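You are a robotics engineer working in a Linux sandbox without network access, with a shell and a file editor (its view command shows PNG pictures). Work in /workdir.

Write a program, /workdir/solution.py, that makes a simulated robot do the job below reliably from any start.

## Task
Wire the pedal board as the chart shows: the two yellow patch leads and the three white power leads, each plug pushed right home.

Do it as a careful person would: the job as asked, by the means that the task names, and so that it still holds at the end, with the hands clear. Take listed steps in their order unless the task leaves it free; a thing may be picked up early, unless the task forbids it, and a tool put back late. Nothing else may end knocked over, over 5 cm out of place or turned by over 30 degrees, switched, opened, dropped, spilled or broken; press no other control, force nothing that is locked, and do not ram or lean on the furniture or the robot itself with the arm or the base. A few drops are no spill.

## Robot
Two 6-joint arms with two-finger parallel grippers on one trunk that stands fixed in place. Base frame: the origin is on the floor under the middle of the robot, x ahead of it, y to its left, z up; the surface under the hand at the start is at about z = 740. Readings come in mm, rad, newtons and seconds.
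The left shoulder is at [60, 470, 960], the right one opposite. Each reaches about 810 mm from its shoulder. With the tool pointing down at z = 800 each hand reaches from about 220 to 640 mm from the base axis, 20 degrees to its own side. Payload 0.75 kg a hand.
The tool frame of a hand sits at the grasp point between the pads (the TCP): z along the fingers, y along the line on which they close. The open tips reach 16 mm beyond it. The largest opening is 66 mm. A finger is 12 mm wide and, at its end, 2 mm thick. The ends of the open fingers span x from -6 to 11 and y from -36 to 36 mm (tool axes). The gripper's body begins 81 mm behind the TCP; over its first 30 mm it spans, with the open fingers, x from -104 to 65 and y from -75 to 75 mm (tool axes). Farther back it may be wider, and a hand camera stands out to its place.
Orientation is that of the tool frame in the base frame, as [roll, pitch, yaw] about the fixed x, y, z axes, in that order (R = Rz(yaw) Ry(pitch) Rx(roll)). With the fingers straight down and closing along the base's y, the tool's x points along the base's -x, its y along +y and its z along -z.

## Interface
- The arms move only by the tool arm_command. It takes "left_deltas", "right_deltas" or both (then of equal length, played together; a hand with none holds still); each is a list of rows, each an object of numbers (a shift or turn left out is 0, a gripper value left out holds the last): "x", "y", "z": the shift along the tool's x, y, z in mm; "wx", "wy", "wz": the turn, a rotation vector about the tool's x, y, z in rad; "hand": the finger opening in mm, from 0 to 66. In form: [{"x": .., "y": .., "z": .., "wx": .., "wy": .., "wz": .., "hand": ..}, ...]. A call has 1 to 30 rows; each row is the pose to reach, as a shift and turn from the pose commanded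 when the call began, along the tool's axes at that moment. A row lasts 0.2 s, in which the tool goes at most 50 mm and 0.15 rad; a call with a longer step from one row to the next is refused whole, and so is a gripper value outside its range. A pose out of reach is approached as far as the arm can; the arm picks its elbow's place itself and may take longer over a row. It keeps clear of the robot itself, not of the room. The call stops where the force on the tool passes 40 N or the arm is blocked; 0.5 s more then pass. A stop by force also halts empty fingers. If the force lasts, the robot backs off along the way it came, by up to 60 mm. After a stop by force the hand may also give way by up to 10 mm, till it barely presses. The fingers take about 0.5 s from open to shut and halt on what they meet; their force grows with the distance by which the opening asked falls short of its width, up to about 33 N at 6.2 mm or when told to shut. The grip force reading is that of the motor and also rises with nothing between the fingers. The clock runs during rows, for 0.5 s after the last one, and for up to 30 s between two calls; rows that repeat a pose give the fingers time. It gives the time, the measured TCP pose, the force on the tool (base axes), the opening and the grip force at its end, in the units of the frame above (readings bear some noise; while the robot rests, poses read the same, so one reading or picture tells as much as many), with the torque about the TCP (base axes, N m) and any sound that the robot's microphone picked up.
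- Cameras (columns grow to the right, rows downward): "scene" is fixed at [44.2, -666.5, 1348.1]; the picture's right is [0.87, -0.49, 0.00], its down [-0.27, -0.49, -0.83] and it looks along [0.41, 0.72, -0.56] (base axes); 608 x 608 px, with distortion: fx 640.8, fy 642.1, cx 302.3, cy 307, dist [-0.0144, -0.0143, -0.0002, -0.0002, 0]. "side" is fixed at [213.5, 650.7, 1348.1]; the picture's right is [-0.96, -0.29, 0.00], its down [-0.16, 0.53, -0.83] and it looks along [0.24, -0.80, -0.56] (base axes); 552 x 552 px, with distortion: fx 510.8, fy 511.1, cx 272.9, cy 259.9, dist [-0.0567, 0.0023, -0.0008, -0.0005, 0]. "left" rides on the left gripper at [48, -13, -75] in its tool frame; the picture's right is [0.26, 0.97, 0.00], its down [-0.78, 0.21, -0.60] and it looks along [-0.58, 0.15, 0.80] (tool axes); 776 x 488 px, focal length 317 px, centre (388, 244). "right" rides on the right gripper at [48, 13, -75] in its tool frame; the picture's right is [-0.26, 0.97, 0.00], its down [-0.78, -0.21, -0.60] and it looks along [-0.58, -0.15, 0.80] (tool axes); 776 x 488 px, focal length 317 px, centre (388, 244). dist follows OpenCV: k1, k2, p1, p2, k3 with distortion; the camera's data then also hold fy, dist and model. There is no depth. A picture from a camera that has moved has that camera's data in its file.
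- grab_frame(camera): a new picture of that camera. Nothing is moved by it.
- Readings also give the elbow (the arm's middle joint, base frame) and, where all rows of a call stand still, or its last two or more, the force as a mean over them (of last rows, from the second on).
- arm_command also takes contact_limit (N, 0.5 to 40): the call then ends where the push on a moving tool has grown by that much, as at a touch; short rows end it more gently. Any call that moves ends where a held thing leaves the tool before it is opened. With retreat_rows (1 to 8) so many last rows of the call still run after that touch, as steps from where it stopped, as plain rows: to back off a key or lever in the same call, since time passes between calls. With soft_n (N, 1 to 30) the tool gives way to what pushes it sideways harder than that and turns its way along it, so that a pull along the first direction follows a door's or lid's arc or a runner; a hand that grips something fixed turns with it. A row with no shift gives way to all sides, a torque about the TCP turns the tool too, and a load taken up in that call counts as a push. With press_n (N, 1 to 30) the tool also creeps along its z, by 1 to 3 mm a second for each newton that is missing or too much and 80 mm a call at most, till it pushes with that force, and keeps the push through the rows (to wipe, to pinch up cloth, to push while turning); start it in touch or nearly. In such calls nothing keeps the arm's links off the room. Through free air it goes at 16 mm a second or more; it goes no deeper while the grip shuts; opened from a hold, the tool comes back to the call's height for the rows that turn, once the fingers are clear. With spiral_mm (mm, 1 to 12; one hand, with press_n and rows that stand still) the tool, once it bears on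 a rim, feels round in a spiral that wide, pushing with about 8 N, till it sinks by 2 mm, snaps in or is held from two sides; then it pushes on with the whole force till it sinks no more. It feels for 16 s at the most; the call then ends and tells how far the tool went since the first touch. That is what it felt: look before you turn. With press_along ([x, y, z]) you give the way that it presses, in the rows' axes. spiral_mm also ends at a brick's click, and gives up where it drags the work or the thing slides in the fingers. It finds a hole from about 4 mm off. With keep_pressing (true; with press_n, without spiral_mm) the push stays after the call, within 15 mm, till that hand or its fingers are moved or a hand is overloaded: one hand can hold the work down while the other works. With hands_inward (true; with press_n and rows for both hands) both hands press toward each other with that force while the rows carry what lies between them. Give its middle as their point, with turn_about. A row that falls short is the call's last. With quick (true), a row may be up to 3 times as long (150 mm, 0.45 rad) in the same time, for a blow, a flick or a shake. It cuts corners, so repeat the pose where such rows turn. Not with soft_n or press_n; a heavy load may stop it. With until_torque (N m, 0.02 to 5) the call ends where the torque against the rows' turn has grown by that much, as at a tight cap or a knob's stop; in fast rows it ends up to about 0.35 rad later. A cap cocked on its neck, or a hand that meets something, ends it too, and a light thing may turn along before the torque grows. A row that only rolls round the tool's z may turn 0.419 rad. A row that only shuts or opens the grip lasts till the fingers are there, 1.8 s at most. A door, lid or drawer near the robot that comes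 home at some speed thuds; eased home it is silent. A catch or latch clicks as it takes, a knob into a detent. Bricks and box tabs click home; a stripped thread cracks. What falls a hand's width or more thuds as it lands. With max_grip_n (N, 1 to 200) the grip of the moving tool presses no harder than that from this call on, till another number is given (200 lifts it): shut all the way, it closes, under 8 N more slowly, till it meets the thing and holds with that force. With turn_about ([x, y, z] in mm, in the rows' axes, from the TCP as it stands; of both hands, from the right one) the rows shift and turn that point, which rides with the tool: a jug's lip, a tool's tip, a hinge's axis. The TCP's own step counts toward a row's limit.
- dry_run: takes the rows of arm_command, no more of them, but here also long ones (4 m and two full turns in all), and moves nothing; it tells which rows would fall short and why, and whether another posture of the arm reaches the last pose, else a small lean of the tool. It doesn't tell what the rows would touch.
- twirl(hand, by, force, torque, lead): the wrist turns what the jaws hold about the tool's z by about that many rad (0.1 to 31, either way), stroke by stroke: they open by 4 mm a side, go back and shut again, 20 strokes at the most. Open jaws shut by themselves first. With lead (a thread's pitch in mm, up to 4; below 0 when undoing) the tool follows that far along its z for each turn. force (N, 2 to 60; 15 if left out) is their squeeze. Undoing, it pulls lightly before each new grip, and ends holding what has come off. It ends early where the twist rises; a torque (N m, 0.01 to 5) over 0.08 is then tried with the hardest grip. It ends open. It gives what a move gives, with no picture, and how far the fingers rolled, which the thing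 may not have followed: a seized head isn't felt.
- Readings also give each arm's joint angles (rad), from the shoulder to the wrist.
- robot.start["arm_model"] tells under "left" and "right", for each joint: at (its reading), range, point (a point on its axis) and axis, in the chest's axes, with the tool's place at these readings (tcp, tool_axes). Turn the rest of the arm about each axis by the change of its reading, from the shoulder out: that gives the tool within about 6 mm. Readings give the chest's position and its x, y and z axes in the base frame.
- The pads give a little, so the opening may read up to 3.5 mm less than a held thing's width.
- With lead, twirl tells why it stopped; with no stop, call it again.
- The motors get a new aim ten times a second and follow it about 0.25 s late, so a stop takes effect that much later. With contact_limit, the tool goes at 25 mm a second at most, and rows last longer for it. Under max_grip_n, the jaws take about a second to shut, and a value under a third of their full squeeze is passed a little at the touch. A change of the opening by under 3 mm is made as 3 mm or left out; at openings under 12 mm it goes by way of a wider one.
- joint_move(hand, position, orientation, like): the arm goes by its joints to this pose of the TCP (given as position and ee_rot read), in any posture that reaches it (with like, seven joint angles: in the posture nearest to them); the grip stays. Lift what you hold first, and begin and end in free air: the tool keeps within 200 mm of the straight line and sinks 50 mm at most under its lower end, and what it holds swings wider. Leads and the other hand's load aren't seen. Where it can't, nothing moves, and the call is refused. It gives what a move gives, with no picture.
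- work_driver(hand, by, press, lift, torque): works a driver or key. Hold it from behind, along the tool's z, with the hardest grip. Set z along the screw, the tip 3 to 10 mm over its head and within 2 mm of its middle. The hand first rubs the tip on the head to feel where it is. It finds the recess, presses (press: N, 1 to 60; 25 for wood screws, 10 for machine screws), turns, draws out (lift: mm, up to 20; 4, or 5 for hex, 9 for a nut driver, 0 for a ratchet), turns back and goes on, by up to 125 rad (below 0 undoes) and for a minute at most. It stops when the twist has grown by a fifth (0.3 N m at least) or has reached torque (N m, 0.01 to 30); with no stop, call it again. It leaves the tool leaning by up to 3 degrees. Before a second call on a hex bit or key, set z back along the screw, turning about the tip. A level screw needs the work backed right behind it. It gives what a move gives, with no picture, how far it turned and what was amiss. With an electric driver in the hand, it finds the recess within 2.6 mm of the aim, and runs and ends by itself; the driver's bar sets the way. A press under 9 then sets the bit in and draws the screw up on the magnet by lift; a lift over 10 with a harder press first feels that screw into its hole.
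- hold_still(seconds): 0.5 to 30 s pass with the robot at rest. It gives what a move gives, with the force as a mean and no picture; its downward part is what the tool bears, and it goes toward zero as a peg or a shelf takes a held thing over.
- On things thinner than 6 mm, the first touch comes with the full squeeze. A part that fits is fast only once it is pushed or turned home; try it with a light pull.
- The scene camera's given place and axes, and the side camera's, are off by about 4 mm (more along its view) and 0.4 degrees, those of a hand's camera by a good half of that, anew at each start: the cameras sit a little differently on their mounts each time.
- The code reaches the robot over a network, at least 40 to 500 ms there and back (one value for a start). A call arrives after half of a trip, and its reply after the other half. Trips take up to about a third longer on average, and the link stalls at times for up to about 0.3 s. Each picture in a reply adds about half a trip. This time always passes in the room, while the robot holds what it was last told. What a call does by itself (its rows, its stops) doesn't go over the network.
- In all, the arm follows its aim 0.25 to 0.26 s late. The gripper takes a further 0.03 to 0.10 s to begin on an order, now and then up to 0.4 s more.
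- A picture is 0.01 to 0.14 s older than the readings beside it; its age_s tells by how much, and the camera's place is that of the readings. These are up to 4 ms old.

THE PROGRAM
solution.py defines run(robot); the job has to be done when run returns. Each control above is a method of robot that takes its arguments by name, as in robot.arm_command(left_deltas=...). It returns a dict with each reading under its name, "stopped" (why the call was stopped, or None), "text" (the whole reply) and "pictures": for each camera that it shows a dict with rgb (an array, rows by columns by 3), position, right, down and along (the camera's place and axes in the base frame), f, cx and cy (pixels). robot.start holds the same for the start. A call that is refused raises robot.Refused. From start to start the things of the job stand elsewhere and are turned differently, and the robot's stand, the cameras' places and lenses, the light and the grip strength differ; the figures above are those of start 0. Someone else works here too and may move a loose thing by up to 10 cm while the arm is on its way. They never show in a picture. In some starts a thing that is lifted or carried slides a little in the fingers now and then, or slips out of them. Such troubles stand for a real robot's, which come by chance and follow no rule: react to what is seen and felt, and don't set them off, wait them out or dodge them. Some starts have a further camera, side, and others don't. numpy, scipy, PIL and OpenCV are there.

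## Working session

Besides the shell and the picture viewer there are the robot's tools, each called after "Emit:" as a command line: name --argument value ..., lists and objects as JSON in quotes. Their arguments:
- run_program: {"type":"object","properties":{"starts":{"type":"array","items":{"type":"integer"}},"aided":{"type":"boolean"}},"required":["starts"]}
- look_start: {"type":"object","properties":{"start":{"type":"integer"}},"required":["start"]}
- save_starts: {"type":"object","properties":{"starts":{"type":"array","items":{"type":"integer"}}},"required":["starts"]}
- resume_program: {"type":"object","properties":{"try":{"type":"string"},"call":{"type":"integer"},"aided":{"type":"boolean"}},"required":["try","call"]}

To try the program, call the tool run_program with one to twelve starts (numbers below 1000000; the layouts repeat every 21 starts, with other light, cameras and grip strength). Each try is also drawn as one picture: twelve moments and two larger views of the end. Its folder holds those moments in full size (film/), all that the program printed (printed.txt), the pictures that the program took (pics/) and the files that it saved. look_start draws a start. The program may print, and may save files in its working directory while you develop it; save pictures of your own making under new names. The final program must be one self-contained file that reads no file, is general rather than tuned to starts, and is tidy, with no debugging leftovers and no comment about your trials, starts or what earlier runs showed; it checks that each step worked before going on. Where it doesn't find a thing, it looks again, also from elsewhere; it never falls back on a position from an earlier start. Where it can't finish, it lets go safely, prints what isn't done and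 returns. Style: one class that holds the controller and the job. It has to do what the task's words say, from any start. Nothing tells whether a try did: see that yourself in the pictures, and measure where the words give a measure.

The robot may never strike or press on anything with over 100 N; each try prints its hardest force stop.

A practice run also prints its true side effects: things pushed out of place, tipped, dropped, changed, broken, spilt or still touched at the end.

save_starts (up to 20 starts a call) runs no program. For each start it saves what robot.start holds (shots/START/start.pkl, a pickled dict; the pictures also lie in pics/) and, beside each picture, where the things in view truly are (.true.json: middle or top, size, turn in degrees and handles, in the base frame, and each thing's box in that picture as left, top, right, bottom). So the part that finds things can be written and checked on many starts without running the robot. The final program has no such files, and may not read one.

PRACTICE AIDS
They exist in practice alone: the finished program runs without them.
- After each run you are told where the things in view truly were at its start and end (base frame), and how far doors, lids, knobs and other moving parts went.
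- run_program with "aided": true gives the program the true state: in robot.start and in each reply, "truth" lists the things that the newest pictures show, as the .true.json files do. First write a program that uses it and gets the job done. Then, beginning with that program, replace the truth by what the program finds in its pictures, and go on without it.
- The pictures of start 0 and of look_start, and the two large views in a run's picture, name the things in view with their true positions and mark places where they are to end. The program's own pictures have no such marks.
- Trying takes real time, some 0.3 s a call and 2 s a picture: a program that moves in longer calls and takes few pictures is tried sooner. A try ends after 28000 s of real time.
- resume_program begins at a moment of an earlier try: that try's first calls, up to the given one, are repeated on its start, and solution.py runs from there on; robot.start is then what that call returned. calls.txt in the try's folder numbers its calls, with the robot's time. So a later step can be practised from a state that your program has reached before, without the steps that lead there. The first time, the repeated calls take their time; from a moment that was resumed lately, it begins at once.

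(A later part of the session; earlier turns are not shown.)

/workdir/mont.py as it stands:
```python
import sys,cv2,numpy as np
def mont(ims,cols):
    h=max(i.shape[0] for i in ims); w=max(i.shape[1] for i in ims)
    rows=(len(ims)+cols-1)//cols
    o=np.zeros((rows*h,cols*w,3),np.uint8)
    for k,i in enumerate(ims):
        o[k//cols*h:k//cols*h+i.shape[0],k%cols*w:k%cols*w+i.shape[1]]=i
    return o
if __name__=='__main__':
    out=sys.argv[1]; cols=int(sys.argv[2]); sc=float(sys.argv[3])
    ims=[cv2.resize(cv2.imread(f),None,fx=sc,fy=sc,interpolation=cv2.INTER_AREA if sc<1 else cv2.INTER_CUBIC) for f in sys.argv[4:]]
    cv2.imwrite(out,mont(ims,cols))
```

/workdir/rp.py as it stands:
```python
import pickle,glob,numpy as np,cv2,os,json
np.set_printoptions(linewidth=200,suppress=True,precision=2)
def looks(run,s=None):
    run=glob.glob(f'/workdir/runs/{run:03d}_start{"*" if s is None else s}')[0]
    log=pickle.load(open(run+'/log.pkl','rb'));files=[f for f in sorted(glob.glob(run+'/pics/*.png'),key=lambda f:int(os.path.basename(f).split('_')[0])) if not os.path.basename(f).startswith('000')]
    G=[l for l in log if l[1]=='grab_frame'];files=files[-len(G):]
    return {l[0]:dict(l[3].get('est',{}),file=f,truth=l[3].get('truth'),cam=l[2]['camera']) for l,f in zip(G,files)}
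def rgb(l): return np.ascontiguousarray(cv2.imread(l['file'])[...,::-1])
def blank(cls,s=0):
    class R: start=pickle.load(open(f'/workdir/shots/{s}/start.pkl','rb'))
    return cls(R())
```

```bash
cd /workdir && sed -n 790,1140p job.py
```

```text
        ends = [(self.board() @ pose)[1, 3] for pose in (self.tool(hand), goal)]
        if min(SIDE[hand] * (y - self.read_pose(other)[1, 3]) for y in ends) < 300:
            self.park(other)
        self.sweep(hand, goal, level, opening, stride)

    def sweep(self, hand, goal, level, opening=None, stride=45.):
        """Go up to this level at least, across and down to the goal.

        The tool turns as it would with evenly moving joints, which keeps the wrist from straightening."""
        start, end = (shifted(pose, z=max(0, level - pose[2, 3])) for pose in (self.tool(hand), goal))
        first, last = self.posture(hand, start), self.posture(hand, end)
        path = [start]
        for t in np.linspace(0, 1, int(abs(last - first)[3:].max() / .2) + 2)[1:-1]:
            turn = (inv(self.board()) @ self.chain(hand, first + (last - first) * t)[0])[:3, :3]
            path.append(frame(turn, start[:3, 3] + (end[:3, 3] - start[:3, 3]) * t))
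        self.go(hand, *path, end, goal, opening=opening, stride=stride)

    def press(self, hand, kind, force, lead=0.):
        """Square the held plug up where it is and load the joints so that it pushes with this force (N).

        The first joint is weak; past its limit the socket's wall takes a sideways share instead."""
        arm, plug, board = self.arms[hand], self.held(hand), self.board()
        error = self.state[LASTING[hand]] + self.state[PASSING[hand]]
        mouth = plug[:3, 3] - plug[:3, 0] * plug[0, 3]
        goal = board @ frame(rot(arm.roll * EX), np.r_[plug[0, 3] + lead, mouth[1:]]) @ inv(arm.hold)
        q = self.inverse(hand, goal, arm.q + error)[0] - error
        jac, lever = self.chain(hand, q)[1], goal[:3, :3] @ (arm.hold[:3] @ [(TIP[kind] - plug[0, 3]) / 2, 0, 0, 1])
        ahead, aside = (jac.T @ np.r_[way, np.cross(lever, way)] / 1000 / STIFFNESS for way in board[:3, :2].T)
        limit = min(.12, 78 / norm(jac[:3, 0]))
        load = force * ahead - aside * (force * ahead[0] - np.clip(force * ahead[0], -limit, limit)) / aside[0]
        way = np.linalg.solve(jac, np.r_[board[:3, 0], 0, 0, 0])
        lag = np.r_[np.where(way > 0, arm.lag[1], arm.lag[0])[:3], arm.lag.mean(0)[3:]]
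        aim, arm.aim = arm.aim, q + lag + load
        return self.play(hand, [self.chain(hand, aim + (arm.aim - aim) * t)[0] for t in (.5, 1, 1)])

    # ---------------------------------------------------------------- finding the work

    def prepare(self):
        """Calibrate both cameras on the fingers and on the board."""
        for hand, arm in self.arms.items():
            for x, y in ((None, None), (380, 130), (340, 230), (330, 60), (420, 200)):
                if x is not None and not arm.sighted:
                    self.travel(hand, inv(self.board()) @ self.posed([x, y * SIDE[hand], 990], 0), 150)
                if not arm.sighted:
                    rgb = self.look(hand)
                    self.fit_fingers(hand, rgb)
                    self.find_board(hand, rgb)
            if not arm.sighted:
                raise Setback('the pedal board was not found')

    def survey(self, x, y, kinds):
        """Look down on this place of the table; measures the seated plugs and gives the loose ones of these kinds."""
        hand = HANDS[int((self.board() @ [x, y, 0, 1])[1] < 0)]
        self.travel(hand, self.reachable(hand, self.posed([x, y, 140], 0)), 100, 66)
        rgb = self.look(hand, 6)
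        camera, images = self.camera(hand), {kind: self.plug_colour(rgb, kind) for kind in WIRING}
        for plug in self.plugs:
            if plug.seated and self.arms[hand].fixed and abs(plug.pose[1] - camera[1, 3]) < 130:
                self.see_seated(camera, images[plug.kind], plug)
        return [plug for kind in kinds for plug in self.find_plugs(camera, images[kind], kind)]

    def find_leads(self):
        found = []
        for k, (x, y) in enumerate(VIEWS):
            found = self.distinct(found + self.survey(x, y, WIRING))
            leads, mismatches = zip(*(self.pair(kind, found) for kind in WIRING))
            if k >= 3 and max(mismatches) < 15:
                break
        if None in leads:
            raise Setback('not all plugs were found')
        for kind, some in zip(WIRING, leads):
            self.assign(kind, some)

    def locate(self):
        """Find the loose plugs that may have moved, and tell which is which."""
        def weakness(old, new):
            if new is None or new.kind != old.kind:
                return 9 if new is None else 99
            weak = 25 * (max(0, .88 - new.share) + max(0, .65 - new.score / old.score))
            return weak if weak < 4.5 and norm(new.pose[:2] - old.partner.pose[:2]) < 420 + old.partner.slack else 99

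        def cost(old, new):
            if new is None:
                return weakness(old, new)
            way = norm(old.pose[:2] - new.pose[:2]) + 20 * norm(self.heading(old.pose[3]) - self.heading(new.pose[3]))
            return np.log1p((way / old.slack) ** 2) + weakness(old, new)

        known, found, visited = self.loose(), [], [(0, 1e3)]
        doubtful, matched = [plug for plug in known if plug.slack > STILL], known
        while doubtful and len(visited) < 12:
            plug = min(doubtful, key=lambda plug: norm(plug.pose[:2] - visited[-1]))
            x, y = self.plug_middle(plug.pose)[:2] + np.random.uniform(-10, 10, 2)
            views = [(min(x - 40, -100), y)] + sorted(VIEWS, key=lambda v: abs(v[1] - y) + abs(v[0] - x + 40) / 2)
            visited.append(next((view for view in views if cdist([view], visited).min() > 35), views[0]))
            found = self.distinct(found + self.survey(*visited[-1], {plug.kind for plug in known}))
            options = found + [None] * len(known)
            matched = [options[i] for i in linear_sum_assignment([[cost(a, b) for b in options] for a in known])[1]]
            stirred = [new or old for old, new in zip(known, matched)
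                       if old.slack > STILL or new and norm(new.pose[:2] - old.pose[:2]) > 15]
            doubtful = [old for old, new in zip(known, matched) if weakness(old, new) > .7 * len(visited) and
                        any(other.kind == old.kind and norm(old.pose[:2] - other.pose[:2]) < 110 + old.slack for other in stirred)]
        for old, new in zip(known, matched):
            if new is not None:
                old.pose, old.slack = new.pose, STILL

    def inspect(self):
        """Measure afresh how every seated plug sits."""
        seated = [plug for plug in self.plugs if plug.seated]
        for plug in seated:
            plug.gap = None
        for x, aside in ((-110, 20), (-150, -20), (-150, 60), (-80, -50)):
            for plug in sorted(seated, key=lambda plug: plug.pose[1]):
                if plug.gap is None:
                    self.survey(x, plug.pose[1] + aside, [])

    # ---------------------------------------------------------------- handling a plug

    def held(self, hand):
        return self.tool(hand) @ self.arms[hand].hold

    def check_grip(self, hand, kind):
        if abs(self.reading[hand + '_grip_width'] - (2 * RADIUS[kind] - 1.7)) > 1.2:
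            raise Setback('the fingers do not hold the plug alone')

    def see_hold(self, hand, kind, rgb):
        """Measure how the plug sits between the fingers."""
        arm = self.arms[hand]
        self.check_grip(hand, kind)
        upright = self.posed([0, 0, 0], arm.tilt)
        plug = upright @ arm.hold
        guess = np.array([plug[0, 3], 0, plug[2, 3], 0, np.arcsin(plug[2, 0])])
        pose, share = self.fit_plug(upright @ self.mount(hand), self.plug_colour(rgb, kind), kind, guess,
                                    [3, .3, 3, .006, .1], (12, 8, 4, 2))
        if share < .35 or abs(pose[4]) > .3:
            raise Setback('the plug sits badly in the fingers')
        arm.hold = inv(upright) @ self.plug_frame(pose)

    def pick(self, hand, plug, tilt, roll=0.):
        """Close the fingers round a plug that lies on the table or sits in its socket."""
        kind, arm, level = plug.kind, self.arms[hand], TABLE + RADIUS[plug.kind]
        arm.tilt, arm.roll = tilt, roll
        self.travel(hand, self.grasp_pose(kind, plug.pose, tilt, 55, roll), 70, 2 * RADIUS[kind] + 8)
        for up in (20, 6):
            rgb = self.look(hand)
            pose, share = self.fit_plug(self.camera(hand), self.plug_colour(rgb, kind), kind, plug.pose,
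                                        [3, 3, 1.5, .1, .05], (12, 12, 6, 3, 2))
            if share < .55:
                raise Setback('the plug is not where it was')
            plug.pose = pose if self.plug_middle(pose)[2] > level + 2.5 else np.r_[pose[:2], level, pose[3], 0]
            self.go(hand, self.grasp_pose(kind, plug.pose, tilt, up, roll), stride=12)
        if self.settle(hand, self.grasp_pose(kind, plug.pose, tilt, -.5, roll), [2.5, 2, 1.5], 3)[2] > 7:
            raise Setback('something is in the way of the fingers')
        self.grip(hand, 0, 3)
        self.check_grip(hand, kind)
        arm.plug, arm.hold = plug, inv(self.grasp_pose(kind, np.zeros(5), tilt))

    def draw_back(self, hand, way, up=0.):
        """Pull the held plug back along its own length."""
        self.go(hand, shifted(self.tool(hand), *(up * EZ - way * self.held(hand)[:3, 0])), stride=12)

    def lay(self, hand, plug, pose):
        """Put the held plug down on the table."""
        arm = self.arms[hand]
        goal, arm.roll = self.grasp_pose(plug.kind, pose, arm.tilt, 1.5), 0.
        level = min(45, goal[2, 3] + norm(goal[:2, 3] - self.tool(hand)[:2, 3]))
        self.travel(hand, shifted(goal, z=10), level, stride=20)
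        self.go(hand, goal, stride=6)
        plug.pose = pose
        self.release(hand)

    def release(self, hand):
        arm = self.arms[hand]
        arm.plug = arm.hold = None
        self.grip(hand, min(66, max(20, self.reading[hand + '_grip_width'] + 9)))
        here = self.tool(hand)
        self.go(hand, shifted(here, *rot(arm.roll * EX)[:, 2] * max(0, 60 - here[2, 3])), stride=20)

    def push(self, hand, plug, force):
        """Push along the plug, harder whenever it stops, until it snaps home; False if it does not enter."""
        kind, self.snapped = plug.kind, False
        gap = -self.held(hand)[0, 3]
        for _ in range(26):
            before, entered = gap, gap < TIP[kind] - 3
            moving = self.press(hand, kind, force, entered * (3.5 if gap > 14 else 1.5))
            gap = -self.held(hand)[0, 3]
            if self.snapped:
                self.press(hand, kind, min(force, 18), 1.)
            if self.snapped or not moving or gap < -4 or force >= PROBE[kind] and gap > TIP[kind] - 3:
                break
            if before - gap < (2 if force < 25 else .7) or force < 10:
                force += 3
            if force > (31 if TIP[kind] - 6 > gap > 1 else 22):
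                break
        self.press(hand, kind, 0)
        return self.snapped or gap < TIP[kind] - 3

    def make_fast(self, hand, plug):
        """Unless it has snapped in, see how far the held plug stands out and push again; True once it is home."""
        for _ in range(2):
            if self.snapped:
                break
            self.doubt_board(1.5)
            self.see_hold(hand, plug.kind, self.look(hand))
            gap = FLUSH[plug.kind] - self.held(hand)[0, 3]
            if not .5 < gap < TIP[plug.kind] - 3:
                return gap <= .5
            self.push(hand, plug, 13)
        return self.snapped or gap < 1.5

    def tip_at(self, hand, x, y=0., z=0.):
        """Tool pose that brings the tip of the held plug to this place before its socket."""
        arm = self.arms[hand]
        return frame(rot(arm.roll * EX), [x - TIP[arm.plug.kind], SOCKETS[arm.plug.socket] + y, z]) @ inv(arm.hold)

    def insert(self, hand, plug):
        """Aim the held plug at its socket and push it home."""
        for y, z in AIMS:
            self.go(hand, self.tip_at(hand, -12, y, z), self.tip_at(hand, -9, y, z), stride=10)
            self.see_hold(hand, plug.kind, self.look(hand))
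            self.go(hand, self.tip_at(hand, -5, y, z), stride=5, insist=True)
            if norm(self.settle(hand, self.tip_at(hand, -2, y, z), [3, 1.5, 1.5], 5)[1:]) > 4:
                raise Setback('the plug is held back')
            self.go(hand, self.tip_at(hand, .5, y, z), stride=5)
            if self.push(hand, plug, 4) and self.make_fast(hand, plug):
                return
            self.draw_back(hand, self.held(hand)[0, 3] + TIP[plug.kind] + 5)
        raise Setback('the plug does not go into its socket')

    def best_roll(self, hand, plug, tilt):
        return ROLLS[self.seat_costs(hand, plug.kind, plug.socket, tilt).argmin()]

    def leave_seated(self, hand, plug):
        plug.seated, plug.pose, plug.gap, plug.slack = True, self.home(plug), None, STILL
        self.release(hand)

    def stir(self, plug, target):
        """Note which loose plugs may move as this one is taken to the target."""
        swept = np.vstack([self.course(plug.pose + (target - plug.pose) * [t, t, 0, 0, 0], plug.partner.pose)
                           for t in (0, .5, 1)])
        for other in self.loose():
            if cdist(swept, self.course(other.pose, other.partner.pose)).min() < 25:
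                other.slack = max(other.slack, 15)
        plug.slack, plug.partner.slack = 30, 50

    def wire(self, plug, stage):
        """Take the plug to this place on the table, or else to its socket, or to a place from where an arm can."""
        if plug.slack > STILL:
            raise Setback('the plug is not to be seen')
        grasps, sockets = self.grasp_costs(plug.kind, plug.pose), self.socket_costs(plug.kind, plug.socket)
        costs = grasps + (sockets if stage is None else self.grasp_costs(plug.kind, stage) + CARRYING)
        if stage is None and costs.min() > sockets.min() + RELAY:
            spot, carry = self.staging(plug, grasps, sockets)
            if spot is not None:
                stage, costs = spot, carry
        if np.isinf(costs.min()):
            raise Setback('the plug is out of reach')
        side, k = np.unravel_index(costs.argmin(), costs.shape)
        hand = HANDS[side]
        self.stir(plug, self.home(plug) if stage is None else stage)
        self.pick(hand, plug, TILTS[k])
        self.draw_back(hand, TIP[plug.kind] + 3, 5)
        if stage is not None:
            return self.lay(hand, plug, stage)
        if not plug.partner.seated:
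            plug.partner.pose = self.trailed(plug.partner, plug.partner.pose, plug.pose)
        self.arms[hand].roll = self.best_roll(hand, plug, TILTS[k])
        self.travel(hand, self.tip_at(hand, -15, 0, 30), 45, stride=20)
        self.see_hold(hand, plug.kind, self.look(hand, 3))
        self.insert(hand, plug)
        self.leave_seated(hand, plug)

    def reseat(self, plug):
        """Take hold of a plug that stands out of its socket and push it home."""
        costs = self.socket_costs(plug.kind, plug.socket)
        side, k = np.unravel_index(costs.argmin(), costs.shape)
        hand, plug.pose = HANDS[side], self.home(plug) - [plug.gap or 0, 0, 0, 0, 0]
        try:
            self.pick(hand, plug, TILTS[k], self.best_roll(hand, plug, TILTS[k]))
        except Setback:
            if plug.gap is None:
                plug.seated, plug.slack, plug.pose = False, 80, np.r_[-60, plug.pose[1], TABLE, 0, 0]
            raise
        plug.seated = self.snapped = False
        if not self.make_fast(hand, plug):
            self.draw_back(hand, self.held(hand)[0, 3] + TIP[plug.kind] + 5)
            self.insert(hand, plug)
        self.leave_seated(hand, plug)

    def put_down(self, hand):
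        """Lay the held plug on a free place of the table."""
        arm = self.arms[hand]
        plug, arm.plug, here = arm.plug, None, self.held(hand)
        plug.slack, plug.pose = 80, np.r_[min(-50, here[0, 3]), here[1, 3], TABLE + RADIUS[plug.kind], 0, 0]
        if self.reading[hand + '_grip_width'] > 5:
            self.draw_back(hand, max(0, here[0, 3] + TIP[plug.kind] + 25))
            grasps = np.full((len(HANDS), len(TILTS)), np.inf)
            grasps[HANDS.index(hand), abs(TILTS - arm.tilt).argmin()] = 0
            spot = self.staging(plug, grasps, self.socket_costs(plug.kind, plug.socket))[0]
            self.lay(hand, plug, plug.pose if spot is None else spot)

    def recover(self):
        """Put down whatever is held and lift the hands."""
        for hand, arm in self.arms.items():
            if arm.plug is not None:
                self.put_down(hand)
            if arm.hold is not None or self.tool(hand)[2, 3] < 45:
                self.release(hand)
            if not arm.anchored:
                self.anchor(hand)

    def undone(self):
        return [plug for plug in self.plugs if not plug.seated or plug.gap is None or plug.gap > .9]

    def advance(self):
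        """Do the next step of the job; False when nothing is left to do."""
        self.recover()
        if not self.plugs:
            self.prepare()
            self.find_leads()
        self.locate()
        if not self.loose():
            self.inspect()
        if not self.undone():
            return False
        plug, stage = self.next_move() if self.loose() else (min(self.undone(), key=lambda plug: plug.turns), None)
        plug.turns += 1
        self.reseat(plug) if plug.seated else self.wire(plug, stage)
        return True

    def attempt(self, step, *arguments):
        """Carry out a step; None if it met with a setback."""
        try:
            return step(*arguments)
        except (Setback, self.robot.Refused) as why:
            print('Setback:', why)
            return None

    def run(self):
        for _ in range(STEPS):
            if self.attempt(self.advance) is False:
                break
        for _ in range(2):
            self.attempt(self.recover)
            for hand in HANDS:
                self.attempt(self.park, hand)
        if not self.plugs:
            print('Not done: the board or its leads were not found.')
        for plug in self.undone():
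            print(f'Not done: the {plug.kind} plug of {plug.socket} is not known to be home.')
```

```bash
cd /workdir && cat dev.py && cat ov.sh && cat lg.py && cat v.py && ls
```

```text
# ======================= development harness =======================
import pickle, time, os, traceback, sys, builtins
np.set_printoptions(linewidth=200, suppress=True, precision=1)
LOG = open('log.txt', 'w')
def print(*a): builtins.print(*a, file=LOG, flush=True)
f = lambda v, n=1: '[' + ' '.join(f'{x:.{n}f}' for x in v) + ']'
class Proxy:
    def __init__(self, robot):
        self.r = robot; self.start = robot.start; self.Refused = robot.Refused; self.log = []; self.n = 0; self.top = 0
    def __getattr__(self, name):
        def call(**kw):
            out = getattr(self.r, name)(**kw); self.n += 1
            self.log.append((self.n, name, kw if name != 'arm_command' else list(kw), {k: v for k, v in out.items() if k not in ('pictures', 'text')}))
            if out.get('stopped'): print('! STOP', self.n, out['stopped'])
            for l in out.get('text', '').split('\n'):
                if (not l.startswith(('left', 'right', 'chest', 't:', 'taken', 'stop', 'stops')) or 'reach' in l or ' hand' in l) and 'stops so far' not in l and l.strip() != 'heard: snap' and l.strip(): print('! TEXT', self.n, l[:200])
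            return out
        return call
class Dev(PedalBoardWirer):
    def look(self, hand, *a, **k):
        before = self.tool(hand); B = PedalBoardWirer.look
        try: self.rgb = B(self, hand, *a, **k)
        finally:
            d = twist(before, self.tool(hand))
            print(f'    look {self.robot.n} {hand} m={self.matches} tcp', f(self.tool(hand)[:3, 3]), 'corr', f(d[:3]), f(d[3:] * 1000, 0), 'board', f(self.state[:3]), round(self.state[3] * 1000, 1))
            self.robot.log[-1][3]['est'] = dict(hand=hand, camera=self.camera(hand), tool=self.tool(hand), state=self.state.copy(), mount=self.mount(hand), width=self.reading[hand + '_grip_width'], board=self.board(), tilt=self.arms[hand].tilt)
        return self.rgb
    def find_board(self, hand, rgb):
        ok = super().find_board(hand, rgb); print('  find_board', self.robot.n, hand, ok, f(self.state[:3]), round(self.state[3] * 1000, 1)); return ok
    def fit_fingers(self, hand, rgb):
        share = super().fit_fingers(hand, rgb); print('  fingers', hand, round(share, 2), f(self.state[MOUNT[hand]][:3]), f(self.state[MOUNT[hand]][3:] * 1000)); return share
    def fit_plug(self, camera, image, kind, guess, spread, reaches, *a, **k):
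        out = super().fit_plug(camera, image, kind, guess, spread, reaches, *a, **k); pose, share = out[:2]
        if reaches[0] > 8:
            uv, n = self.plug_outline(camera, kind, pose[:3], self.heading(pose[3], pose[4]))
            c = np.int32(np.clip(uv.mean(0), [110, 110], [665, 377]))
            I = cv2.resize(self.rgb[c[1] - 110:c[1] + 110, c[0] - 110:c[0] + 110, ::-1], None, fx=2, fy=2, interpolation=cv2.INTER_CUBIC)
            for u in (uv - c + 110.5) * 2 - .5: cv2.circle(I, np.int32(u * 16), 18, (0, 0, 255), -1, cv2.LINE_AA, 4)
            I = np.ascontiguousarray(I[::-1, ::-1]); cv2.putText(I, f'{self.robot.n} {share:.2f}', (5, 25), 0, .9, (0, 255, 0), 2)
            cv2.imwrite(f'fit{self.robot.n:03d}.jpg', I)
            print('     fit', kind, f(pose[:3]), f(np.degrees(pose[3:])), round(share, 2))
        return out
    def survey(self, *a):
        P = super().survey(*a); print('     seen', *[f'{p.kind[0]}{f([p.pose[0], p.pose[1], np.degrees(p.pose[3])], 0)}{p.share:.2f}/{p.score:.0f}' for p in self.distinct(P)], '| gaps', *[f'{p.kind[0]}{SOCKETS[p.socket]:.0f}:{p.gap:.1f}' for p in self.plugs if p.seated and p.gap is not None]); return P
    def find_leads(self):
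        super().find_leads()
        for p in self.plugs: print('  plan', p.kind, f([p.pose[0], p.pose[1], np.degrees(p.pose[3])], 0), p.socket, SOCKETS[p.socket])
    def wire(self, plug, stage):
        self.cur = plug; print(f'WIRE {self.robot.n} {plug.socket} {SOCKETS[plug.socket]} real {time.time() - T0:.0f}' + (' SHIFT' if stage is not None else ''))
        return super().wire(plug, stage)
    def attempt(self, step, *a):
        def inner():
            try: return step(*a)
            except (Setback, self.robot.Refused) as e:
                print('! SETBACK', self.robot.n, [fr.name for fr in traceback.extract_tb(e.__traceback__)][1:][-5:]); raise
        return super().attempt(inner)
    def next_move(self):
        self.save(str(self.robot.n)); print('  loose', *[f'{p.kind[0]}{f([p.pose[0], p.pose[1], np.degrees(p.pose[3])], 0)}>{SOCKETS[p.socket]:.0f}' + '?' * int(p.slack > STILL) for p in self.loose()])
        out = super().next_move(); t, c = self.forecast([p.pose for p in self.plugs]); i = [p is out[0] for p in self.plugs].index(True); print(f'  forecast {t.min():.2f} now {c[i]:.2f}'); return out
    def inspect(self):
        self.save(str(self.robot.n)); super().inspect(); print('INSPECT', self.robot.n, *[f'{p.kind[0]}{SOCKETS[p.socket]:.0f}:{p.gap if p.gap is None else round(p.gap, 1)}' for p in self.plugs])
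    def reseat(self, plug):
        self.cur = plug; print(f'RESEAT {self.robot.n} {plug.socket} {plug.gap}')
        return super().reseat(plug)
    def go(self, hand, *goals, **k):
        arm = self.arms[hand]; q0 = arm.q; super().go(hand, *goals, **k)
        self.robot.log[-1][3]['go'] = dict(hand=hand, q0=q0, q=arm.q, command=arm.command, aim=self.inverse(hand, arm.command, arm.q)[0], way=arm.way, miss=twist(goals[-1], self.tool(hand)), lag=arm.lag.copy(), tool=self.tool(hand))
    def pick(self, hand, plug, tilt, *a):
        print(f' PICK {self.robot.n} {hand} tilt {np.degrees(tilt):.0f} at', f([plug.pose[0], plug.pose[1], np.degrees(plug.pose[3])], 0))
        try: super().pick(hand, plug, tilt, *a)
        finally: self.show(hand, f'   picked {self.tool(hand)[2, 3] - self.grasp_pose(plug.kind, plug.pose, tilt)[2, 3]:.1f}')
    def lay(self, hand, plug, pose, *a):
        print(f' LAY {self.robot.n}', f(pose)); super().lay(hand, plug, pose, *a)
    def push(self, hand, plug, *a, **k):
        self.show(hand, '      at  ', True); n = self.robot.n
        ok = super().push(hand, plug, *a, **k); self.show(hand, f' PUSH {ok} snap {self.snapped} n {self.robot.n - n} max {self.peak_force} roll {np.degrees(self.arms[hand].roll):.0f} q {f(self.arms[hand].q, 2)}', True); self.peak_force = 0; return ok
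    def make_fast(self, hand, plug):
        ok = super().make_fast(hand, plug)
        if not self.snapped: print(f' FAST {self.robot.n} {ok}')
        return ok
    peak_force = 0
    def press(self, hand, kind, force, *a, **k):
        self.peak_force = max(self.peak_force, force)
        ok = super().press(hand, kind, force, *a, **k); self.show(hand, f'      F {force:2.0f}' + ' SNAP' * self.snapped, True); return ok
    def save(self, name):
        d = {k: v for k, v in self.__dict__.items() if k not in ('robot', 'rgb', 'landmarks')}
        d['reading'] = {k: v for k, v in d['reading'].items() if k != 'pictures'}
        pickle.dump(d, open(f'ck_{name}.pkl', 'wb'))
    @classmethod
    def load(cls, robot, run, n):
        j = cls.__new__(cls); j.__dict__.update(pickle.load(open(f'/workdir/runs/{run}/ck_{n}.pkl', 'rb'))); j.robot = robot; robot.n = n
        j.landmarks = j.draw_landmarks()
        return j
    def show(self, hand, tag='', tip=False):
        r = self.reading; arm = self.arms[hand]
        P = self.held(hand) @ frame(place=[TIP[self.cur.kind], 0, 0]) if tip else self.tool(hand)
        print(tag, self.robot.n, f(P[:3, 3] - ([0, SOCKETS[self.cur.socket], 0] if tip else 0)), f(np.degrees([P[1, 0], P[2, 0]])) if tip else '', 'F', f(self.board()[:3, :3].T @ r[hand + '_contact_force']), 'w', r[hand + '_grip_width'], r[hand + '_grasp_force'])
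def run(robot):
    global T0
    p = Proxy(robot); T0 = time.time()
    try: experiment(p)
    except Exception: print(traceback.format_exc())
    pickle.dump(p.log, open('log.pkl', 'wb')); print('END real', round(time.time() - T0), 'calls', p.n)
def experiment(robot):
    Dev(robot).run()
#!/bin/bash
# ov.sh run
for d in $(ls -d runs/$1_start* | sort -t t -k3 -n); do echo "== $d $(grep -c '^WIRE' $d/log.txt) wires, $(grep -c 'PUSH False' $d/log.txt) misses, $(grep -c ' LAY' $d/log.txt) lays; $(grep END $d/log.txt)"; grep -E '^! |^Setback|^Not done|RESEAT|FAST|Traceback|Error' $d/log.txt | cut -c1-170 | head -${2:-8}; grep INSPECT $d/log.txt | tail -1; done
import sys,glob
from rp import *
from job import *
def load(run,s): return pickle.load(open(f'/workdir/runs/{run:03d}_start{s}/log.pkl','rb'))
if __name__=='__main__':
    run,s,a,b=map(int,sys.argv[1:5])
    for n,name,kw,r in load(run,s):
        if a<=n<=b:
            if name=='grab_frame': print(n,'look');continue
            h=kw[0].split('_')[0] if name=='arm_command' else 'left'
            g=r.get('go',{})
            print(n,h,r['t'],np.array(r[h+'_position']),'q',np.array(r[h+'_joint angles']),'F',r[h+'_contact_force'],*( ['cmd',g['command'][:3,3].round(),'aim',g['aim']] if g else []),{k:v for k,v in r.items() if not k.startswith(('left','right','chest','t','go')) and v})
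import sys
from rp import *
from mont import mont
# v.py run start cols scale n n n
L=looks(int(sys.argv[1]),int(sys.argv[2]));ims=[];sc=float(sys.argv[4])
for n in sys.argv[5:]:
    n=min(L,key=lambda k:abs(k-int(n)))
    I=cv2.resize(cv2.imread(L[n]['file'])[::-1,::-1],None,fx=sc,fy=sc,interpolation=cv2.INTER_AREA if sc<1 else cv2.INTER_CUBIC);cv2.putText(I,str(n),(5,25),0,.9,(0,255,0),2);ims.append(I)
cv2.imwrite('tmp/m.png',mont(ims,int(sys.argv[3])))
a10.py
a11.py
a12.py
a4.py
a5.py
a6.py
a7.py
a8.py
a9.py
c1.py
d1.py
dev.py
e1.py
e10.py
e11.py
e12.py
e2.py
e3.py
e4.py
e5.py
e6.py
e7.py
e8.py
e9.py
ed.py
gn.py
job.py
kin.py
lay.py
lg.py
mont.py
o1.py
old
ov.sh
p1.py
pics
rp.py
runs
s1.py
shots
solution.py
start0
t1.py
t2.py
t3.py
t4.py
t5.py
t6.py
tmp
trk.py
v.py
```

```bash
cd /workdir && grep -n "" runs/022_start17/log.txt | awk -F: '{print}' | sed -n '/ 22[0-9] /,$p' | head -70 | cut -c1-190; python3 lg.py 22 17 240 246 | cut -c1-330
```

```text
8:     seen w[-80 225 352]0.93/184 y[-130 125 343]1.00/171 w[-74 272 353]0.95/171 w[-56 -38 4]0.86/177 y[-169 462 92]0.61/78 y[-164 344 271]0.61/74 | gaps
9:    look 9 left m=17 tcp [-147.4 69.5 138.2] corr [-2.0 -0.6 -1.2] [0 -5 -0] board [2.4 -51.5 2.6] -50.9
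10:     seen w[-80 225 353]0.93/179 y[-130 125 344]1.00/158 y[-144 79 344]1.00/146 w[-74 272 353]0.95/147 w[-30 -167 340]0.80/174 w[-39 385 6]0.64/132 w[-38 405 279]0.61/114 w[-77 378 277]0.
11:    look 12 right m=17 tcp [-139.9 -73.2 140.1] corr [4.7 -3.2 1.8] [5 6 0] board [1.9 -51.6 2.6] -49.5
12:     seen w[-40 -83 9]0.98/159 w[-29 -166 340]1.00/150 w[-56 -37 4]0.95/149 y[-161 -160 331]1.00/136 y[-125 -121 330]0.98/130 | gaps
13:    look 14 right m=10 tcp [-144.2 -200.0 140.7] corr [1.1 0.3 0.4] [1 1 -1] board [1.7 -51.9 3.0] -52.5
14:     seen w[-30 -166 341]1.00/169 y[-126 -121 329]1.00/152 w[-57 -37 5]0.98/150 w[-47 -211 340]0.98/145 | gaps
15:  plan yellow [-126 -121 329] CHORUS OUT -105.0
16:  plan yellow [-161 -160 331] DELAY IN -155.0
17:  plan yellow [-130 125 343] FUZZ OUT 155.0
18:  plan yellow [-144 79 344] CHORUS IN -25.0
19:  plan white [-74 272 353] FUZZ 9 V 195.0
20:  plan white [-80 225 352] POWER 9 V 105.0
21:  plan white [-56 -38 4] POWER 18 V 25.0
22:  plan white [-40 -83 9] CHORUS 18 V -65.0
23:  plan white [-30 -166 341] POWER 12 V 65.0
24:  plan white [-47 -211 340] DELAY 12 V -195.0
25:  loose y[-126 -121 329]>-105 y[-161 -160 331]>-155 y[-130 125 343]>155 y[-144 79 344]>-25 w[-74 272 353]>195 w[-80 225 352]>105 w[-56 -38 4]>25 w[-40 -83 9]>-65 w[-30 -166 341]>65 w[-47 
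26:  forecast 0.86 now 0.07
27:WIRE 14 POWER 18 V 25.0 real 83
28: PICK 14 right tilt 40 at [-56 -38 4]
29:    look 16 right m=9 tcp [-71.1 -40.6 24.2] corr [3.1 -0.5 -0.9] [-7 -2 -11] board [1.0 -52.6 3.5] -50.4
30:     fit white [-56.3 -36.7 -40.3] [4.4 0.6] 1.0
31:    look 18 right m=4 tcp [-74.6 -37.6 -7.5] corr [0.2 0.4 0.6] [2 -1 -1] board [1.1 -52.7 4.3] -50.7
32:     fit white [-56.6 -36.8 -40.3] [4.3 0.4] 1.0
33:   picked -0.6 21 [-74.8 -38.6 -29.0]  F [-2.1 -3.8 1.4] w 9.6 24.8
34:    look 24 right m=13 tcp [-42.5 23.2 41.7] corr [-0.2 0.9 0.7] [2 1 2] board [0.5 -53.3 4.2] -52.0
35:     fit white [18.9 0.0 -10.6] [-0.3 1.6] 0.75
36:    look 26 right m=4 tcp [-36.4 20.8 8.6] corr [0.4 0.0 0.3] [1 0 1] board [0.2 -53.7 4.6] -52.7
37:     fit white [19.1 -0.1 -10.6] [-0.2 2.0] 0.8
38:      at   29 [0.3 0.0 0.0] [0.0 -0.1] F [-8.3 -10.3 4.4] w 9.6 23.8
39:      F  4 30 [2.2 -0.4 0.2] [0.1 -0.1] F [-6.3 -6.2 1.8] w 9.6 23.7
40:      F  7 31 [3.0 -0.6 0.0] [-0.2 -0.0] F [-8.2 -2.6 0.1] w 9.6 23.7
41:      F 10 32 [4.8 -0.6 -0.0] [-0.1 -0.1] F [-12.8 -5.0 0.7] w 9.6 24.0
42:      F 13 SNAP 33 [9.2 -0.8 -0.0] [-0.0 -0.1] F [-10.6 0.2 -1.6] w 9.6 24.4
43:      F 13 SNAP 34 [9.9 -0.8 -0.4] [-0.2 -0.3] F [-17.2 -5.5 1.0] w 9.6 24.2
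44:      F  0 SNAP 35 [9.9 -0.5 -0.2] [-0.3 -0.1] F [-5.1 -9.0 2.7] w 9.6 24.3
45: PUSH True snap True n 6 max 13 roll 10 q [0.97 1.02 0.94 -0.70 0.78 1.47] 35 [9.9 -0.5 -0.2] [-0.3 -0.1] F [-5.1 -9.0 2.7] w 9.6 24.3
46:    look 39 right m=14 tcp [-100.4 -73.9 139.4] corr [-0.3 0.5 -0.2] [-0 1 -1] board [0.1 -53.8 4.1] -52.1
47:     seen w[-26 -80 11]1.00/156 w[-29 -168 345]0.98/158 w[-48 -211 342]1.00/142 y[-118 -124 319]0.95/131 w[-45 -416 175]0.70/89 | gaps
48:    look 41 right m=17 tcp [-216.0 -150.7 144.1] corr [0.2 -0.7 0.2] [-2 2 -2] board [-0.5 -54.2 3.6] -53.5
49:     seen w[-28 -168 345]1.00/170 w[-48 -211 342]1.00/162 y[-161 -155 317]1.00/154 w[-26 -80 11]0.93/163 y[-144 79 344]1.00/143 y[-118 -124 317]0.93/151 w[-42 -403 125]0.68/151 | gaps
50:  loose y[-118 -124 317]>-105 y[-161 -155 317]>-155 y[-130 125 343]>155 y[-144 79 344]>-25 w[-74 272 353]>195 w[-80 225 352]>105 w[-26 -80 11]>-65 w[-28 -168 345]>65 w[-48 -211 342]>-195
51:  forecast 0.75 now 0.08
52:WIRE 41 CHORUS 18 V -65.0 real 162
53: PICK 41 right tilt 40 at [-26 -80 11]
54:    look 43 right m=6 tcp [-45.2 -85.1 24.7] corr [-0.0 0.3 0.3] [-0 -1 1] board [-0.4 -54.2 3.7] -53.2
55:     fit white [-26.3 -80.4 -40.2] [11.4 0.5] 0.95
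56:    look 45 right m=0 tcp [-42.4 -82.6 -5.8] corr [0.0 0.0 0.0] [0 0 0] board [-0.4 -54.2 3.7] -53.2
57:     fit white [-26.8 -80.3 -40.3] [11.3 0.2] 1.0
58:   picked 0.2 48 [-43.3 -84.6 -28.2]  F [-1.8 -2.8 9.1] w 9.6 24.4
59:    look 51 right m=15 tcp [-42.0 -62.8 41.7] corr [-0.1 0.2 -0.0] [-1 -2 1] board [-0.3 -54.2 4.4] -52.8
60:     fit white [17.6 0.1 -10.9] [-0.1 0.7] 0.68
61:    look 53 right m=6 tcp [-33.8 -66.3 12.4] corr [0.4 -0.4 0.0] [0 0 -1] board [-0.3 -54.2 4.3] -52.8
62:     fit white [17.7 0.1 -10.9] [-0.1 0.9] 0.77
63:      at   56 [0.4 1.7 -1.1] [0.1 -0.0] F [-4.0 -4.6 1.2] w 9.6 23.9
64:      F  4 57 [1.1 0.5 -0.5] [-0.5 -0.3] F [-10.8 -7.1 5.2] w 9.6 24.5
65:      F  7 58 [2.7 -0.1 -0.3] [-0.2 -0.2] F [-8.8 -3.9 1.5] w 9.6 23.8
66:      F 10 59 [4.5 -0.2 -0.4] [-0.4 -0.2] F [-8.7 2.0 0.3] w 9.6 24.1
67:      F 13 60 [5.5 -0.3 -0.4] [0.0 -0.3] F [-13.6 -0.0 2.1] w 9.6 24.0
68:      F 16 SNAP 61 [9.6 -0.6 -0.5] [-0.0 -0.3] F [-15.8 -2.2 0.1] w 9.6 24.3
69:      F 16 SNAP 62 [9.7 -0.5 -0.6] [-0.3 -0.5] F [-21.1 -3.5 2.7] w 9.6 24.2
70:      F  0 SNAP 63 [9.5 -0.0 -0.4] [-0.6 -0.2] F [-3.7 -3.6 3.9] w 9.6 23.9
71: PUSH True snap True n 7 max 16 roll 0 q [0.91 0.83 1.32 -0.87 0.73 1.54] 63 [9.5 -0.0 -0.4] [-0.6 -0.2] F [-3.7 -3.6 3.9] w 9.6 23.9
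72:    look 67 right m=16 tcp [-167.8 -117.8 142.3] corr [-0.3 0.0 -0.4] [-0 1 0] board [-0.3 -54.2 4.5] -52.8
73:     seen w[-27 -176 320]0.98/158 y[-99 -102 322]1.00/144 w[-48 -212 341]1.00/143 y[-154 -153 310]0.95/139 | gaps w-65:-0.4
74:  loose y[-99 -102 322]>-105 y[-154 -153 310]>-155 y[-130 125 343]>155 y[-144 79 344]>-25 w[-74 272 353]>195 w[-80 225 352]>105 w[-27 -176 320]>65 w[-48 -212 341]>-195
75:  forecast 0.68 now 0.27
76:WIRE 67 CHORUS OUT -105.0 real 238
77: PICK 67 right tilt 40 at [-99 -102 322]
240 left 390.9 [484.1 -26.3 795.1] q [ 1.    1.    0.    0.98 -0.67  0.77  1.43] F [-4.0, 5.6, 0.8] cmd [490. -28. 806.] aim [ 0.99  0.99  0.97 -0.67  0.77  1.43] {}
241 left 392.2 [487.7 -24.3 795.2] q [ 0.99  1.    0.    0.98 -0.67  0.77  1.42] F [-4.7, 1.9, 1.6] {}
242 left 393.4 [489.9 -24.5 795.7] q [ 0.99  1.    0.    0.98 -0.66  0.76  1.41] F [-6.8, 3.7, -0.5] {}
243 left 394.7 [494.2 -24.1 797.2] q [ 0.98  1.01  0.    0.96 -0.64  0.77  1.38] F [-2.4, 4.2, -0.2] {'stopped': 'stopped in row 3 (left hand): the force on the tool passed its limit at 40 N (the readings are from after the stop); the commanded pose is now the measured one', 'stops so far': '1, the hardest at 40 N', 'stopped in 
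244 left 395.9 [494.7 -24.5 800.7] q [ 0.98  1.01  0.    0.95 -0.64  0.78  1.39] F [-5.9, 8.6, -3.2] {'stops so far': '1, the hardest at 40 N'}
245 look
246 left 397.5 [497.7 -25.1 800.5] q [ 0.98  1.01  0.    0.95 -0.68  0.76  1.43] F [-12.0, -1.6, -3.2] {'stops so far': '1, the hardest at 40 N'}
```

```bash
cd /workdir && grep -E "PUSH|picked|WIRE|SETBACK|STOP|INSPECT|RESEAT" runs/022_start15/log.txt | cut -c1-190; echo; grep -E "PUSH|picked|WIRE|SETBACK|STOP|INSPECT|RESEAT" runs/022_start11/log.txt | cut -c1-190
```

```text
WIRE 14 DELAY IN -155.0 real 60
   picked -0.1 21 [-79.9 -117.3 -28.5]  F [-0.6 -1.0 1.0] w 12.6 33.1
 PUSH True snap False n 15 max 25 roll 0 q [0.72 0.59 1.83 -1.27 0.45 1.81] 44 [29.7 -1.1 0.3] [-0.4 0.2] F [-2.8 -1.2 1.2] w 12.6 33.1
 PUSH True snap True n 3 max 13 roll 0 q [0.72 0.59 1.83 -1.33 0.46 1.85] 48 [30.0 -0.2 0.2] [-0.5 -0.0] F [-2.7 -0.9 1.0] w 12.6 33.5
WIRE 52 CHORUS OUT -105.0 real 157
   picked -0.8 59 [-76.3 -66.7 -29.0]  F [-0.8 0.1 3.4] w 12.5 33.3
 PUSH True snap True n 14 max 22 roll 0 q [0.71 0.72 1.41 -0.35 0.78 0.92] 81 [31.0 -0.3 -0.1] [-0.4 -0.0] F [-2.7 -0.8 6.1] w 12.5 33.6
WIRE 85 CHORUS 18 V -65.0 real 238
   picked -0.8 92 [-61.1 -21.9 -29.2]  F [-2.7 -4.1 4.0] w 9.6 33.5
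 PUSH True snap True n 7 max 16 roll 0 q [0.85 0.73 1.51 -0.95 0.62 1.55] 107 [8.9 -0.6 -0.1] [-0.4 -0.1] F [-4.7 -5.3 4.1] w 9.6 32.9
WIRE 111 POWER 18 V 25.0 real 294
   picked -0.9 118 [-49.3 25.4 -29.3]  F [0.2 -1.1 1.5] w 9.6 33.2
 PUSH True snap True n 7 max 16 roll 0 q [0.98 0.94 1.10 -0.87 0.82 1.49] 133 [7.8 -0.0 0.6] [-0.4 -0.1] F [-6.2 -7.4 4.6] w 9.6 33.5
WIRE 135 CHORUS IN -25.0 real 344
   picked -0.9 142 [-83.8 98.0 -29.3]  F [0.1 1.8 1.4] w 12.6 33.2
 PUSH True snap True n 13 max 19 roll 0 q [0.91 0.83 1.34 -0.90 0.71 1.52] 163 [30.6 -0.8 0.3] [-0.6 -0.1] F [-5.8 -4.9 1.7] w 12.6 32.8
WIRE 168 FUZZ OUT 155.0 real 407
   picked -0.8 176 [-79.0 135.3 -28.8]  F [4.6 -7.1 1.6] w 12.6 33.2
 PUSH True snap True n 14 max 25 roll 0 q [0.80 0.80 1.30 -0.53 0.77 1.15] 198 [31.4 0.9 -0.1] [0.4 -0.2] F [-6.0 5.3 2.9] w 12.6 33.2
WIRE 200 POWER 9 V 105.0 real 469
   picked -0.2 207 [-159.0 186.3 -28.6]  F [-2.1 1.6 1.5] w 9.6 33.4
 PUSH True snap True n 7 max 13 roll 0 q [0.91 0.89 1.20 -0.80 0.79 1.43] 222 [9.6 -0.3 -0.3] [0.4 -0.1] F [-7.4 8.0 3.9] w 9.6 33.7
WIRE 226 FUZZ 9 V 195.0 real 518
   picked -0.1 233 [-117.1 229.8 -28.5]  F [-0.8 2.0 3.2] w 9.6 33.1
 PUSH True snap True n 6 max 13 roll 0 q [0.79 0.69 1.61 -1.02 0.59 1.62] 247 [9.4 0.1 -0.4] [0.5 0.1] F [-7.3 4.9 5.1] w 9.6 32.8
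WIRE 249 POWER 12 V 65.0 real 565
   picked 0.1 256 [-156.7 -185.9 -28.3]  F [-0.5 -1.8 1.4] w 9.6 32.9
 PUSH True snap True n 7 max 16 roll 10 q [0.99 0.98 1.04 -0.83 0.72 1.56] 272 [8.0 -0.6 0.7] [-0.3 -0.1] F [-3.5 -3.9 2.7] w 9.6 32.8
WIRE 276 DELAY 12 V -195.0 real 623
   picked -0.0 283 [-157.2 -212.0 -28.5]  F [-2.9 -2.3 4.9] w 9.6 33.0
 PUSH False snap False n 5 max 13 roll -10 q [0.70 0.56 1.89 -1.30 0.56 1.71] 296 [2.6 -0.0 0.2] [-0.2 0.1] F [-3.3 -0.9 2.8] w 9.6 33.1
 PUSH False snap False n 5 max 13 roll -10 q [0.70 0.56 1.88 -1.27 0.56 1.68] 307 [3.1 0.2 0.7] [0.0 0.1] F [-3.1 -0.9 2.6] w 9.6 33.5
 PUSH False snap False n 5 max 13 roll -10 q [0.70 0.56 1.88 -1.27 0.56 1.68] 318 [2.9 0.3 1.3] [0.1 0.0] F [-5.1 -2.6 2.5] w 9.6 33.1
 PUSH True snap True n 7 max 16 roll -10 q [0.70 0.57 1.88 -1.34 0.56 1.75] 331 [8.5 -0.1 -0.5] [-0.0 -0.0] F [-5.4 -2.7 2.8] w 9.6 32.7
INSPECT 342 y-105:-0.1 y-155:0.2 y155:0.2 y-25:-0.2 w25:0.0 w-65:0.0 w195:0.1 w105:-0.1 w65:0.0 w-195:0.2

WIRE 29 DELAY IN -155.0 real 175 SHIFT
   picked -0.8 37 [-157.2 -112.8 -28.9]  F [-0.6 -1.8 1.6] w 12.6 33.6
WIRE 48 POWER 18 V 25.0 real 238
   picked -1.5 56 [-132.3 56.8 -29.6]  F [-2.0 2.0 3.0] w 9.5 33.0
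 PUSH True snap True n 7 max 16 roll 0 q [0.71 0.77 1.31 -0.29 0.84 0.91] 71 [9.6 -0.2 -0.5] [0.9 -0.2] F [-6.0 3.4 5.2] w 9.5 32.9
WIRE 77 CHORUS 18 V -65.0 real 304
   picked 0.3 84 [-135.8 -26.0 -28.1]  F [-2.4 2.2 2.2] w 9.5 33.2
 PUSH True snap True n 7 max 13 roll 0 q [0.91 0.90 1.17 -0.75 0.80 1.41] 99 [9.7 -0.4 -0.9] [0.5 -0.1] F [-7.3 5.4 6.0] w 9.5 32.4
WIRE 101 POWER 12 V 65.0 real 354
   picked 0.6 108 [-113.1 -159.0 -27.8]  F [-0.8 2.4 1.7] w 9.2 33.2
 PUSH True snap True n 8 max 19 roll 0 q [0.72 0.65 1.71 -1.10 0.51 1.68] 124 [9.5 -0.2 -0.2] [0.6 -0.0] F [-8.3 4.2 4.3] w 9.2 33.2
WIRE 133 DELAY 12 V -195.0 real 423
   picked -1.4 140 [-121.8 -214.0 -29.8]  F [-2.8 -4.6 2.0] w 9.5 32.6
 PUSH True snap True n 7 max 16 roll 0 q [0.89 0.79 1.41 -0.87 0.73 1.60] 155 [9.1 -0.5 0.1] [-0.4 -0.2] F [-4.0 -4.7 1.5] w 9.5 32.7
WIRE 165 CHORUS IN -25.0 real 490
   picked 0.1 173 [-106.4 88.5 -28.3]  F [-1.9 2.0 1.4] w 12.3 33.2
 PUSH True snap False n 12 max 31 roll 0 q [0.88 0.77 1.44 -0.85 0.69 1.53] 193 [11.1 -0.6 1.1] [0.6 -0.3] F [-6.6 6.0 2.6] w 12.6 33.0
 PUSH True snap True n 8 max 19 roll 0 q [0.87 0.81 1.43 -1.04 0.65 1.67] 202 [31.2 0.4 -0.2] [0.4 -0.1] F [-6.6 5.8 3.3] w 12.6 32.5
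WIRE 211 POWER 9 V 105.0 real 592
   picked -0.5 218 [-80.3 187.0 -28.9]  F [0.4 -0.3 3.3] w 9.5 32.6
 PUSH False snap False n 5 max 13 roll 0 q [0.65 0.58 1.83 -1.16 0.44 1.70] 232 [2.3 -0.2 0.1] [0.3 0.1] F [-3.9 1.7 5.7] w 9.5 32.8
 PUSH True snap True n 7 max 16 roll 0 q [0.64 0.59 1.80 -1.13 0.44 1.66] 245 [9.5 -0.1 -0.0] [0.4 0.1] F [-10.5 4.6 7.2] w 9.5 32.6
WIRE 251 FUZZ OUT 155.0 real 667
   picked 0.3 258 [-122.3 122.0 -28.2]  F [-1.4 1.4 0.9] w 12.3 33.0
 PUSH True snap True n 13 max 19 roll 10 q [0.59 0.58 1.86 -1.26 0.53 1.66] 279 [30.9 0.1 -0.5] [0.6 0.1] F [-11.0 2.8 6.9] w 12.3 32.8
WIRE 288 FUZZ 9 V 195.0 real 768
   picked 0.1 295 [-83.6 218.8 -28.3]  F [-2.1 1.6 4.3] w 9.5 33.2
 PUSH True snap True n 8 max 19 roll 10 q [0.51 0.53 1.95 -1.37 0.47 1.69] 311 [9.1 -0.6 0.4] [0.0 0.0] F [-3.4 2.4 3.5] w 9.5 32.9
WIRE 313 CHORUS OUT -105.0 real 820
   picked -0.4 321 [-165.6 -75.3 -28.4]  F [-3.2 5.7 4.2] w 12.6 32.9
 PUSH True snap False n 16 max 31 roll -10 q [0.85 1.04 0.79 -0.20 0.96 1.01] 345 [33.7 -5.1 3.0] [0.9 -0.2] F [-7.7 6.3 0.2] w 12.6 33.3
WIRE 351 DELAY IN -155.0 real 915
   picked -0.5 358 [-59.5 -158.9 -28.9]  F [-0.6 -0.5 3.0] w 12.6 32.9
 PUSH False snap False n 4 max 10 roll 0 q [0.93 0.85 1.32 -0.93 0.73 1.61] 370 [4.4 -0.5 0.0] [-0.1 0.1] F [-3.6 -4.2 0.5] w 12.6 32.8
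 PUSH True snap True n 13 max 19 roll 0 q [0.89 0.91 1.20 -0.87 0.74 1.50] 392 [31.9 -0.6 0.1] [-0.3 -0.1] F [-5.9 -6.0 2.6] w 12.6 32.9
INSPECT 411 y155:0.1 y-25:-0.1 y-105:None y-155:-0.1 w195:0.0 w105:-0.0 w25:-0.0 w-65:0.1 w65:0.1 w-195:0.6
RESEAT 411 CHORUS OUT None
   picked 52.1 413 [-18.1 -104.9 62.7]  F [-0.8 -0.9 1.3] w 22.1 0.1
! SETBACK 413 ['advance', 'reseat', 'reseat', 'pick', 'pick']
WIRE 415 CHORUS OUT -105.0 real 1044
   picked -0.1 422 [-45.1 -100.2 -28.5]  F [-3.9 -5.8 3.4] w 12.6 33.6
 PUSH True snap True n 12 max 19 roll 0 q [0.93 1.06 0.86 -0.71 0.90 1.33] 442 [30.4 -0.6 -0.0] [-0.5 -0.2] F [-3.8 -3.1 2.4] w 12.6 33.2
INSPECT 453 y155:0.1 y-25:-0.1 y-105:-0.4 y-155:0.0 w195:0.0 w105:0.0 w25:0.0 w-65:0.1 w65:-0.0 w-195:0.6
```

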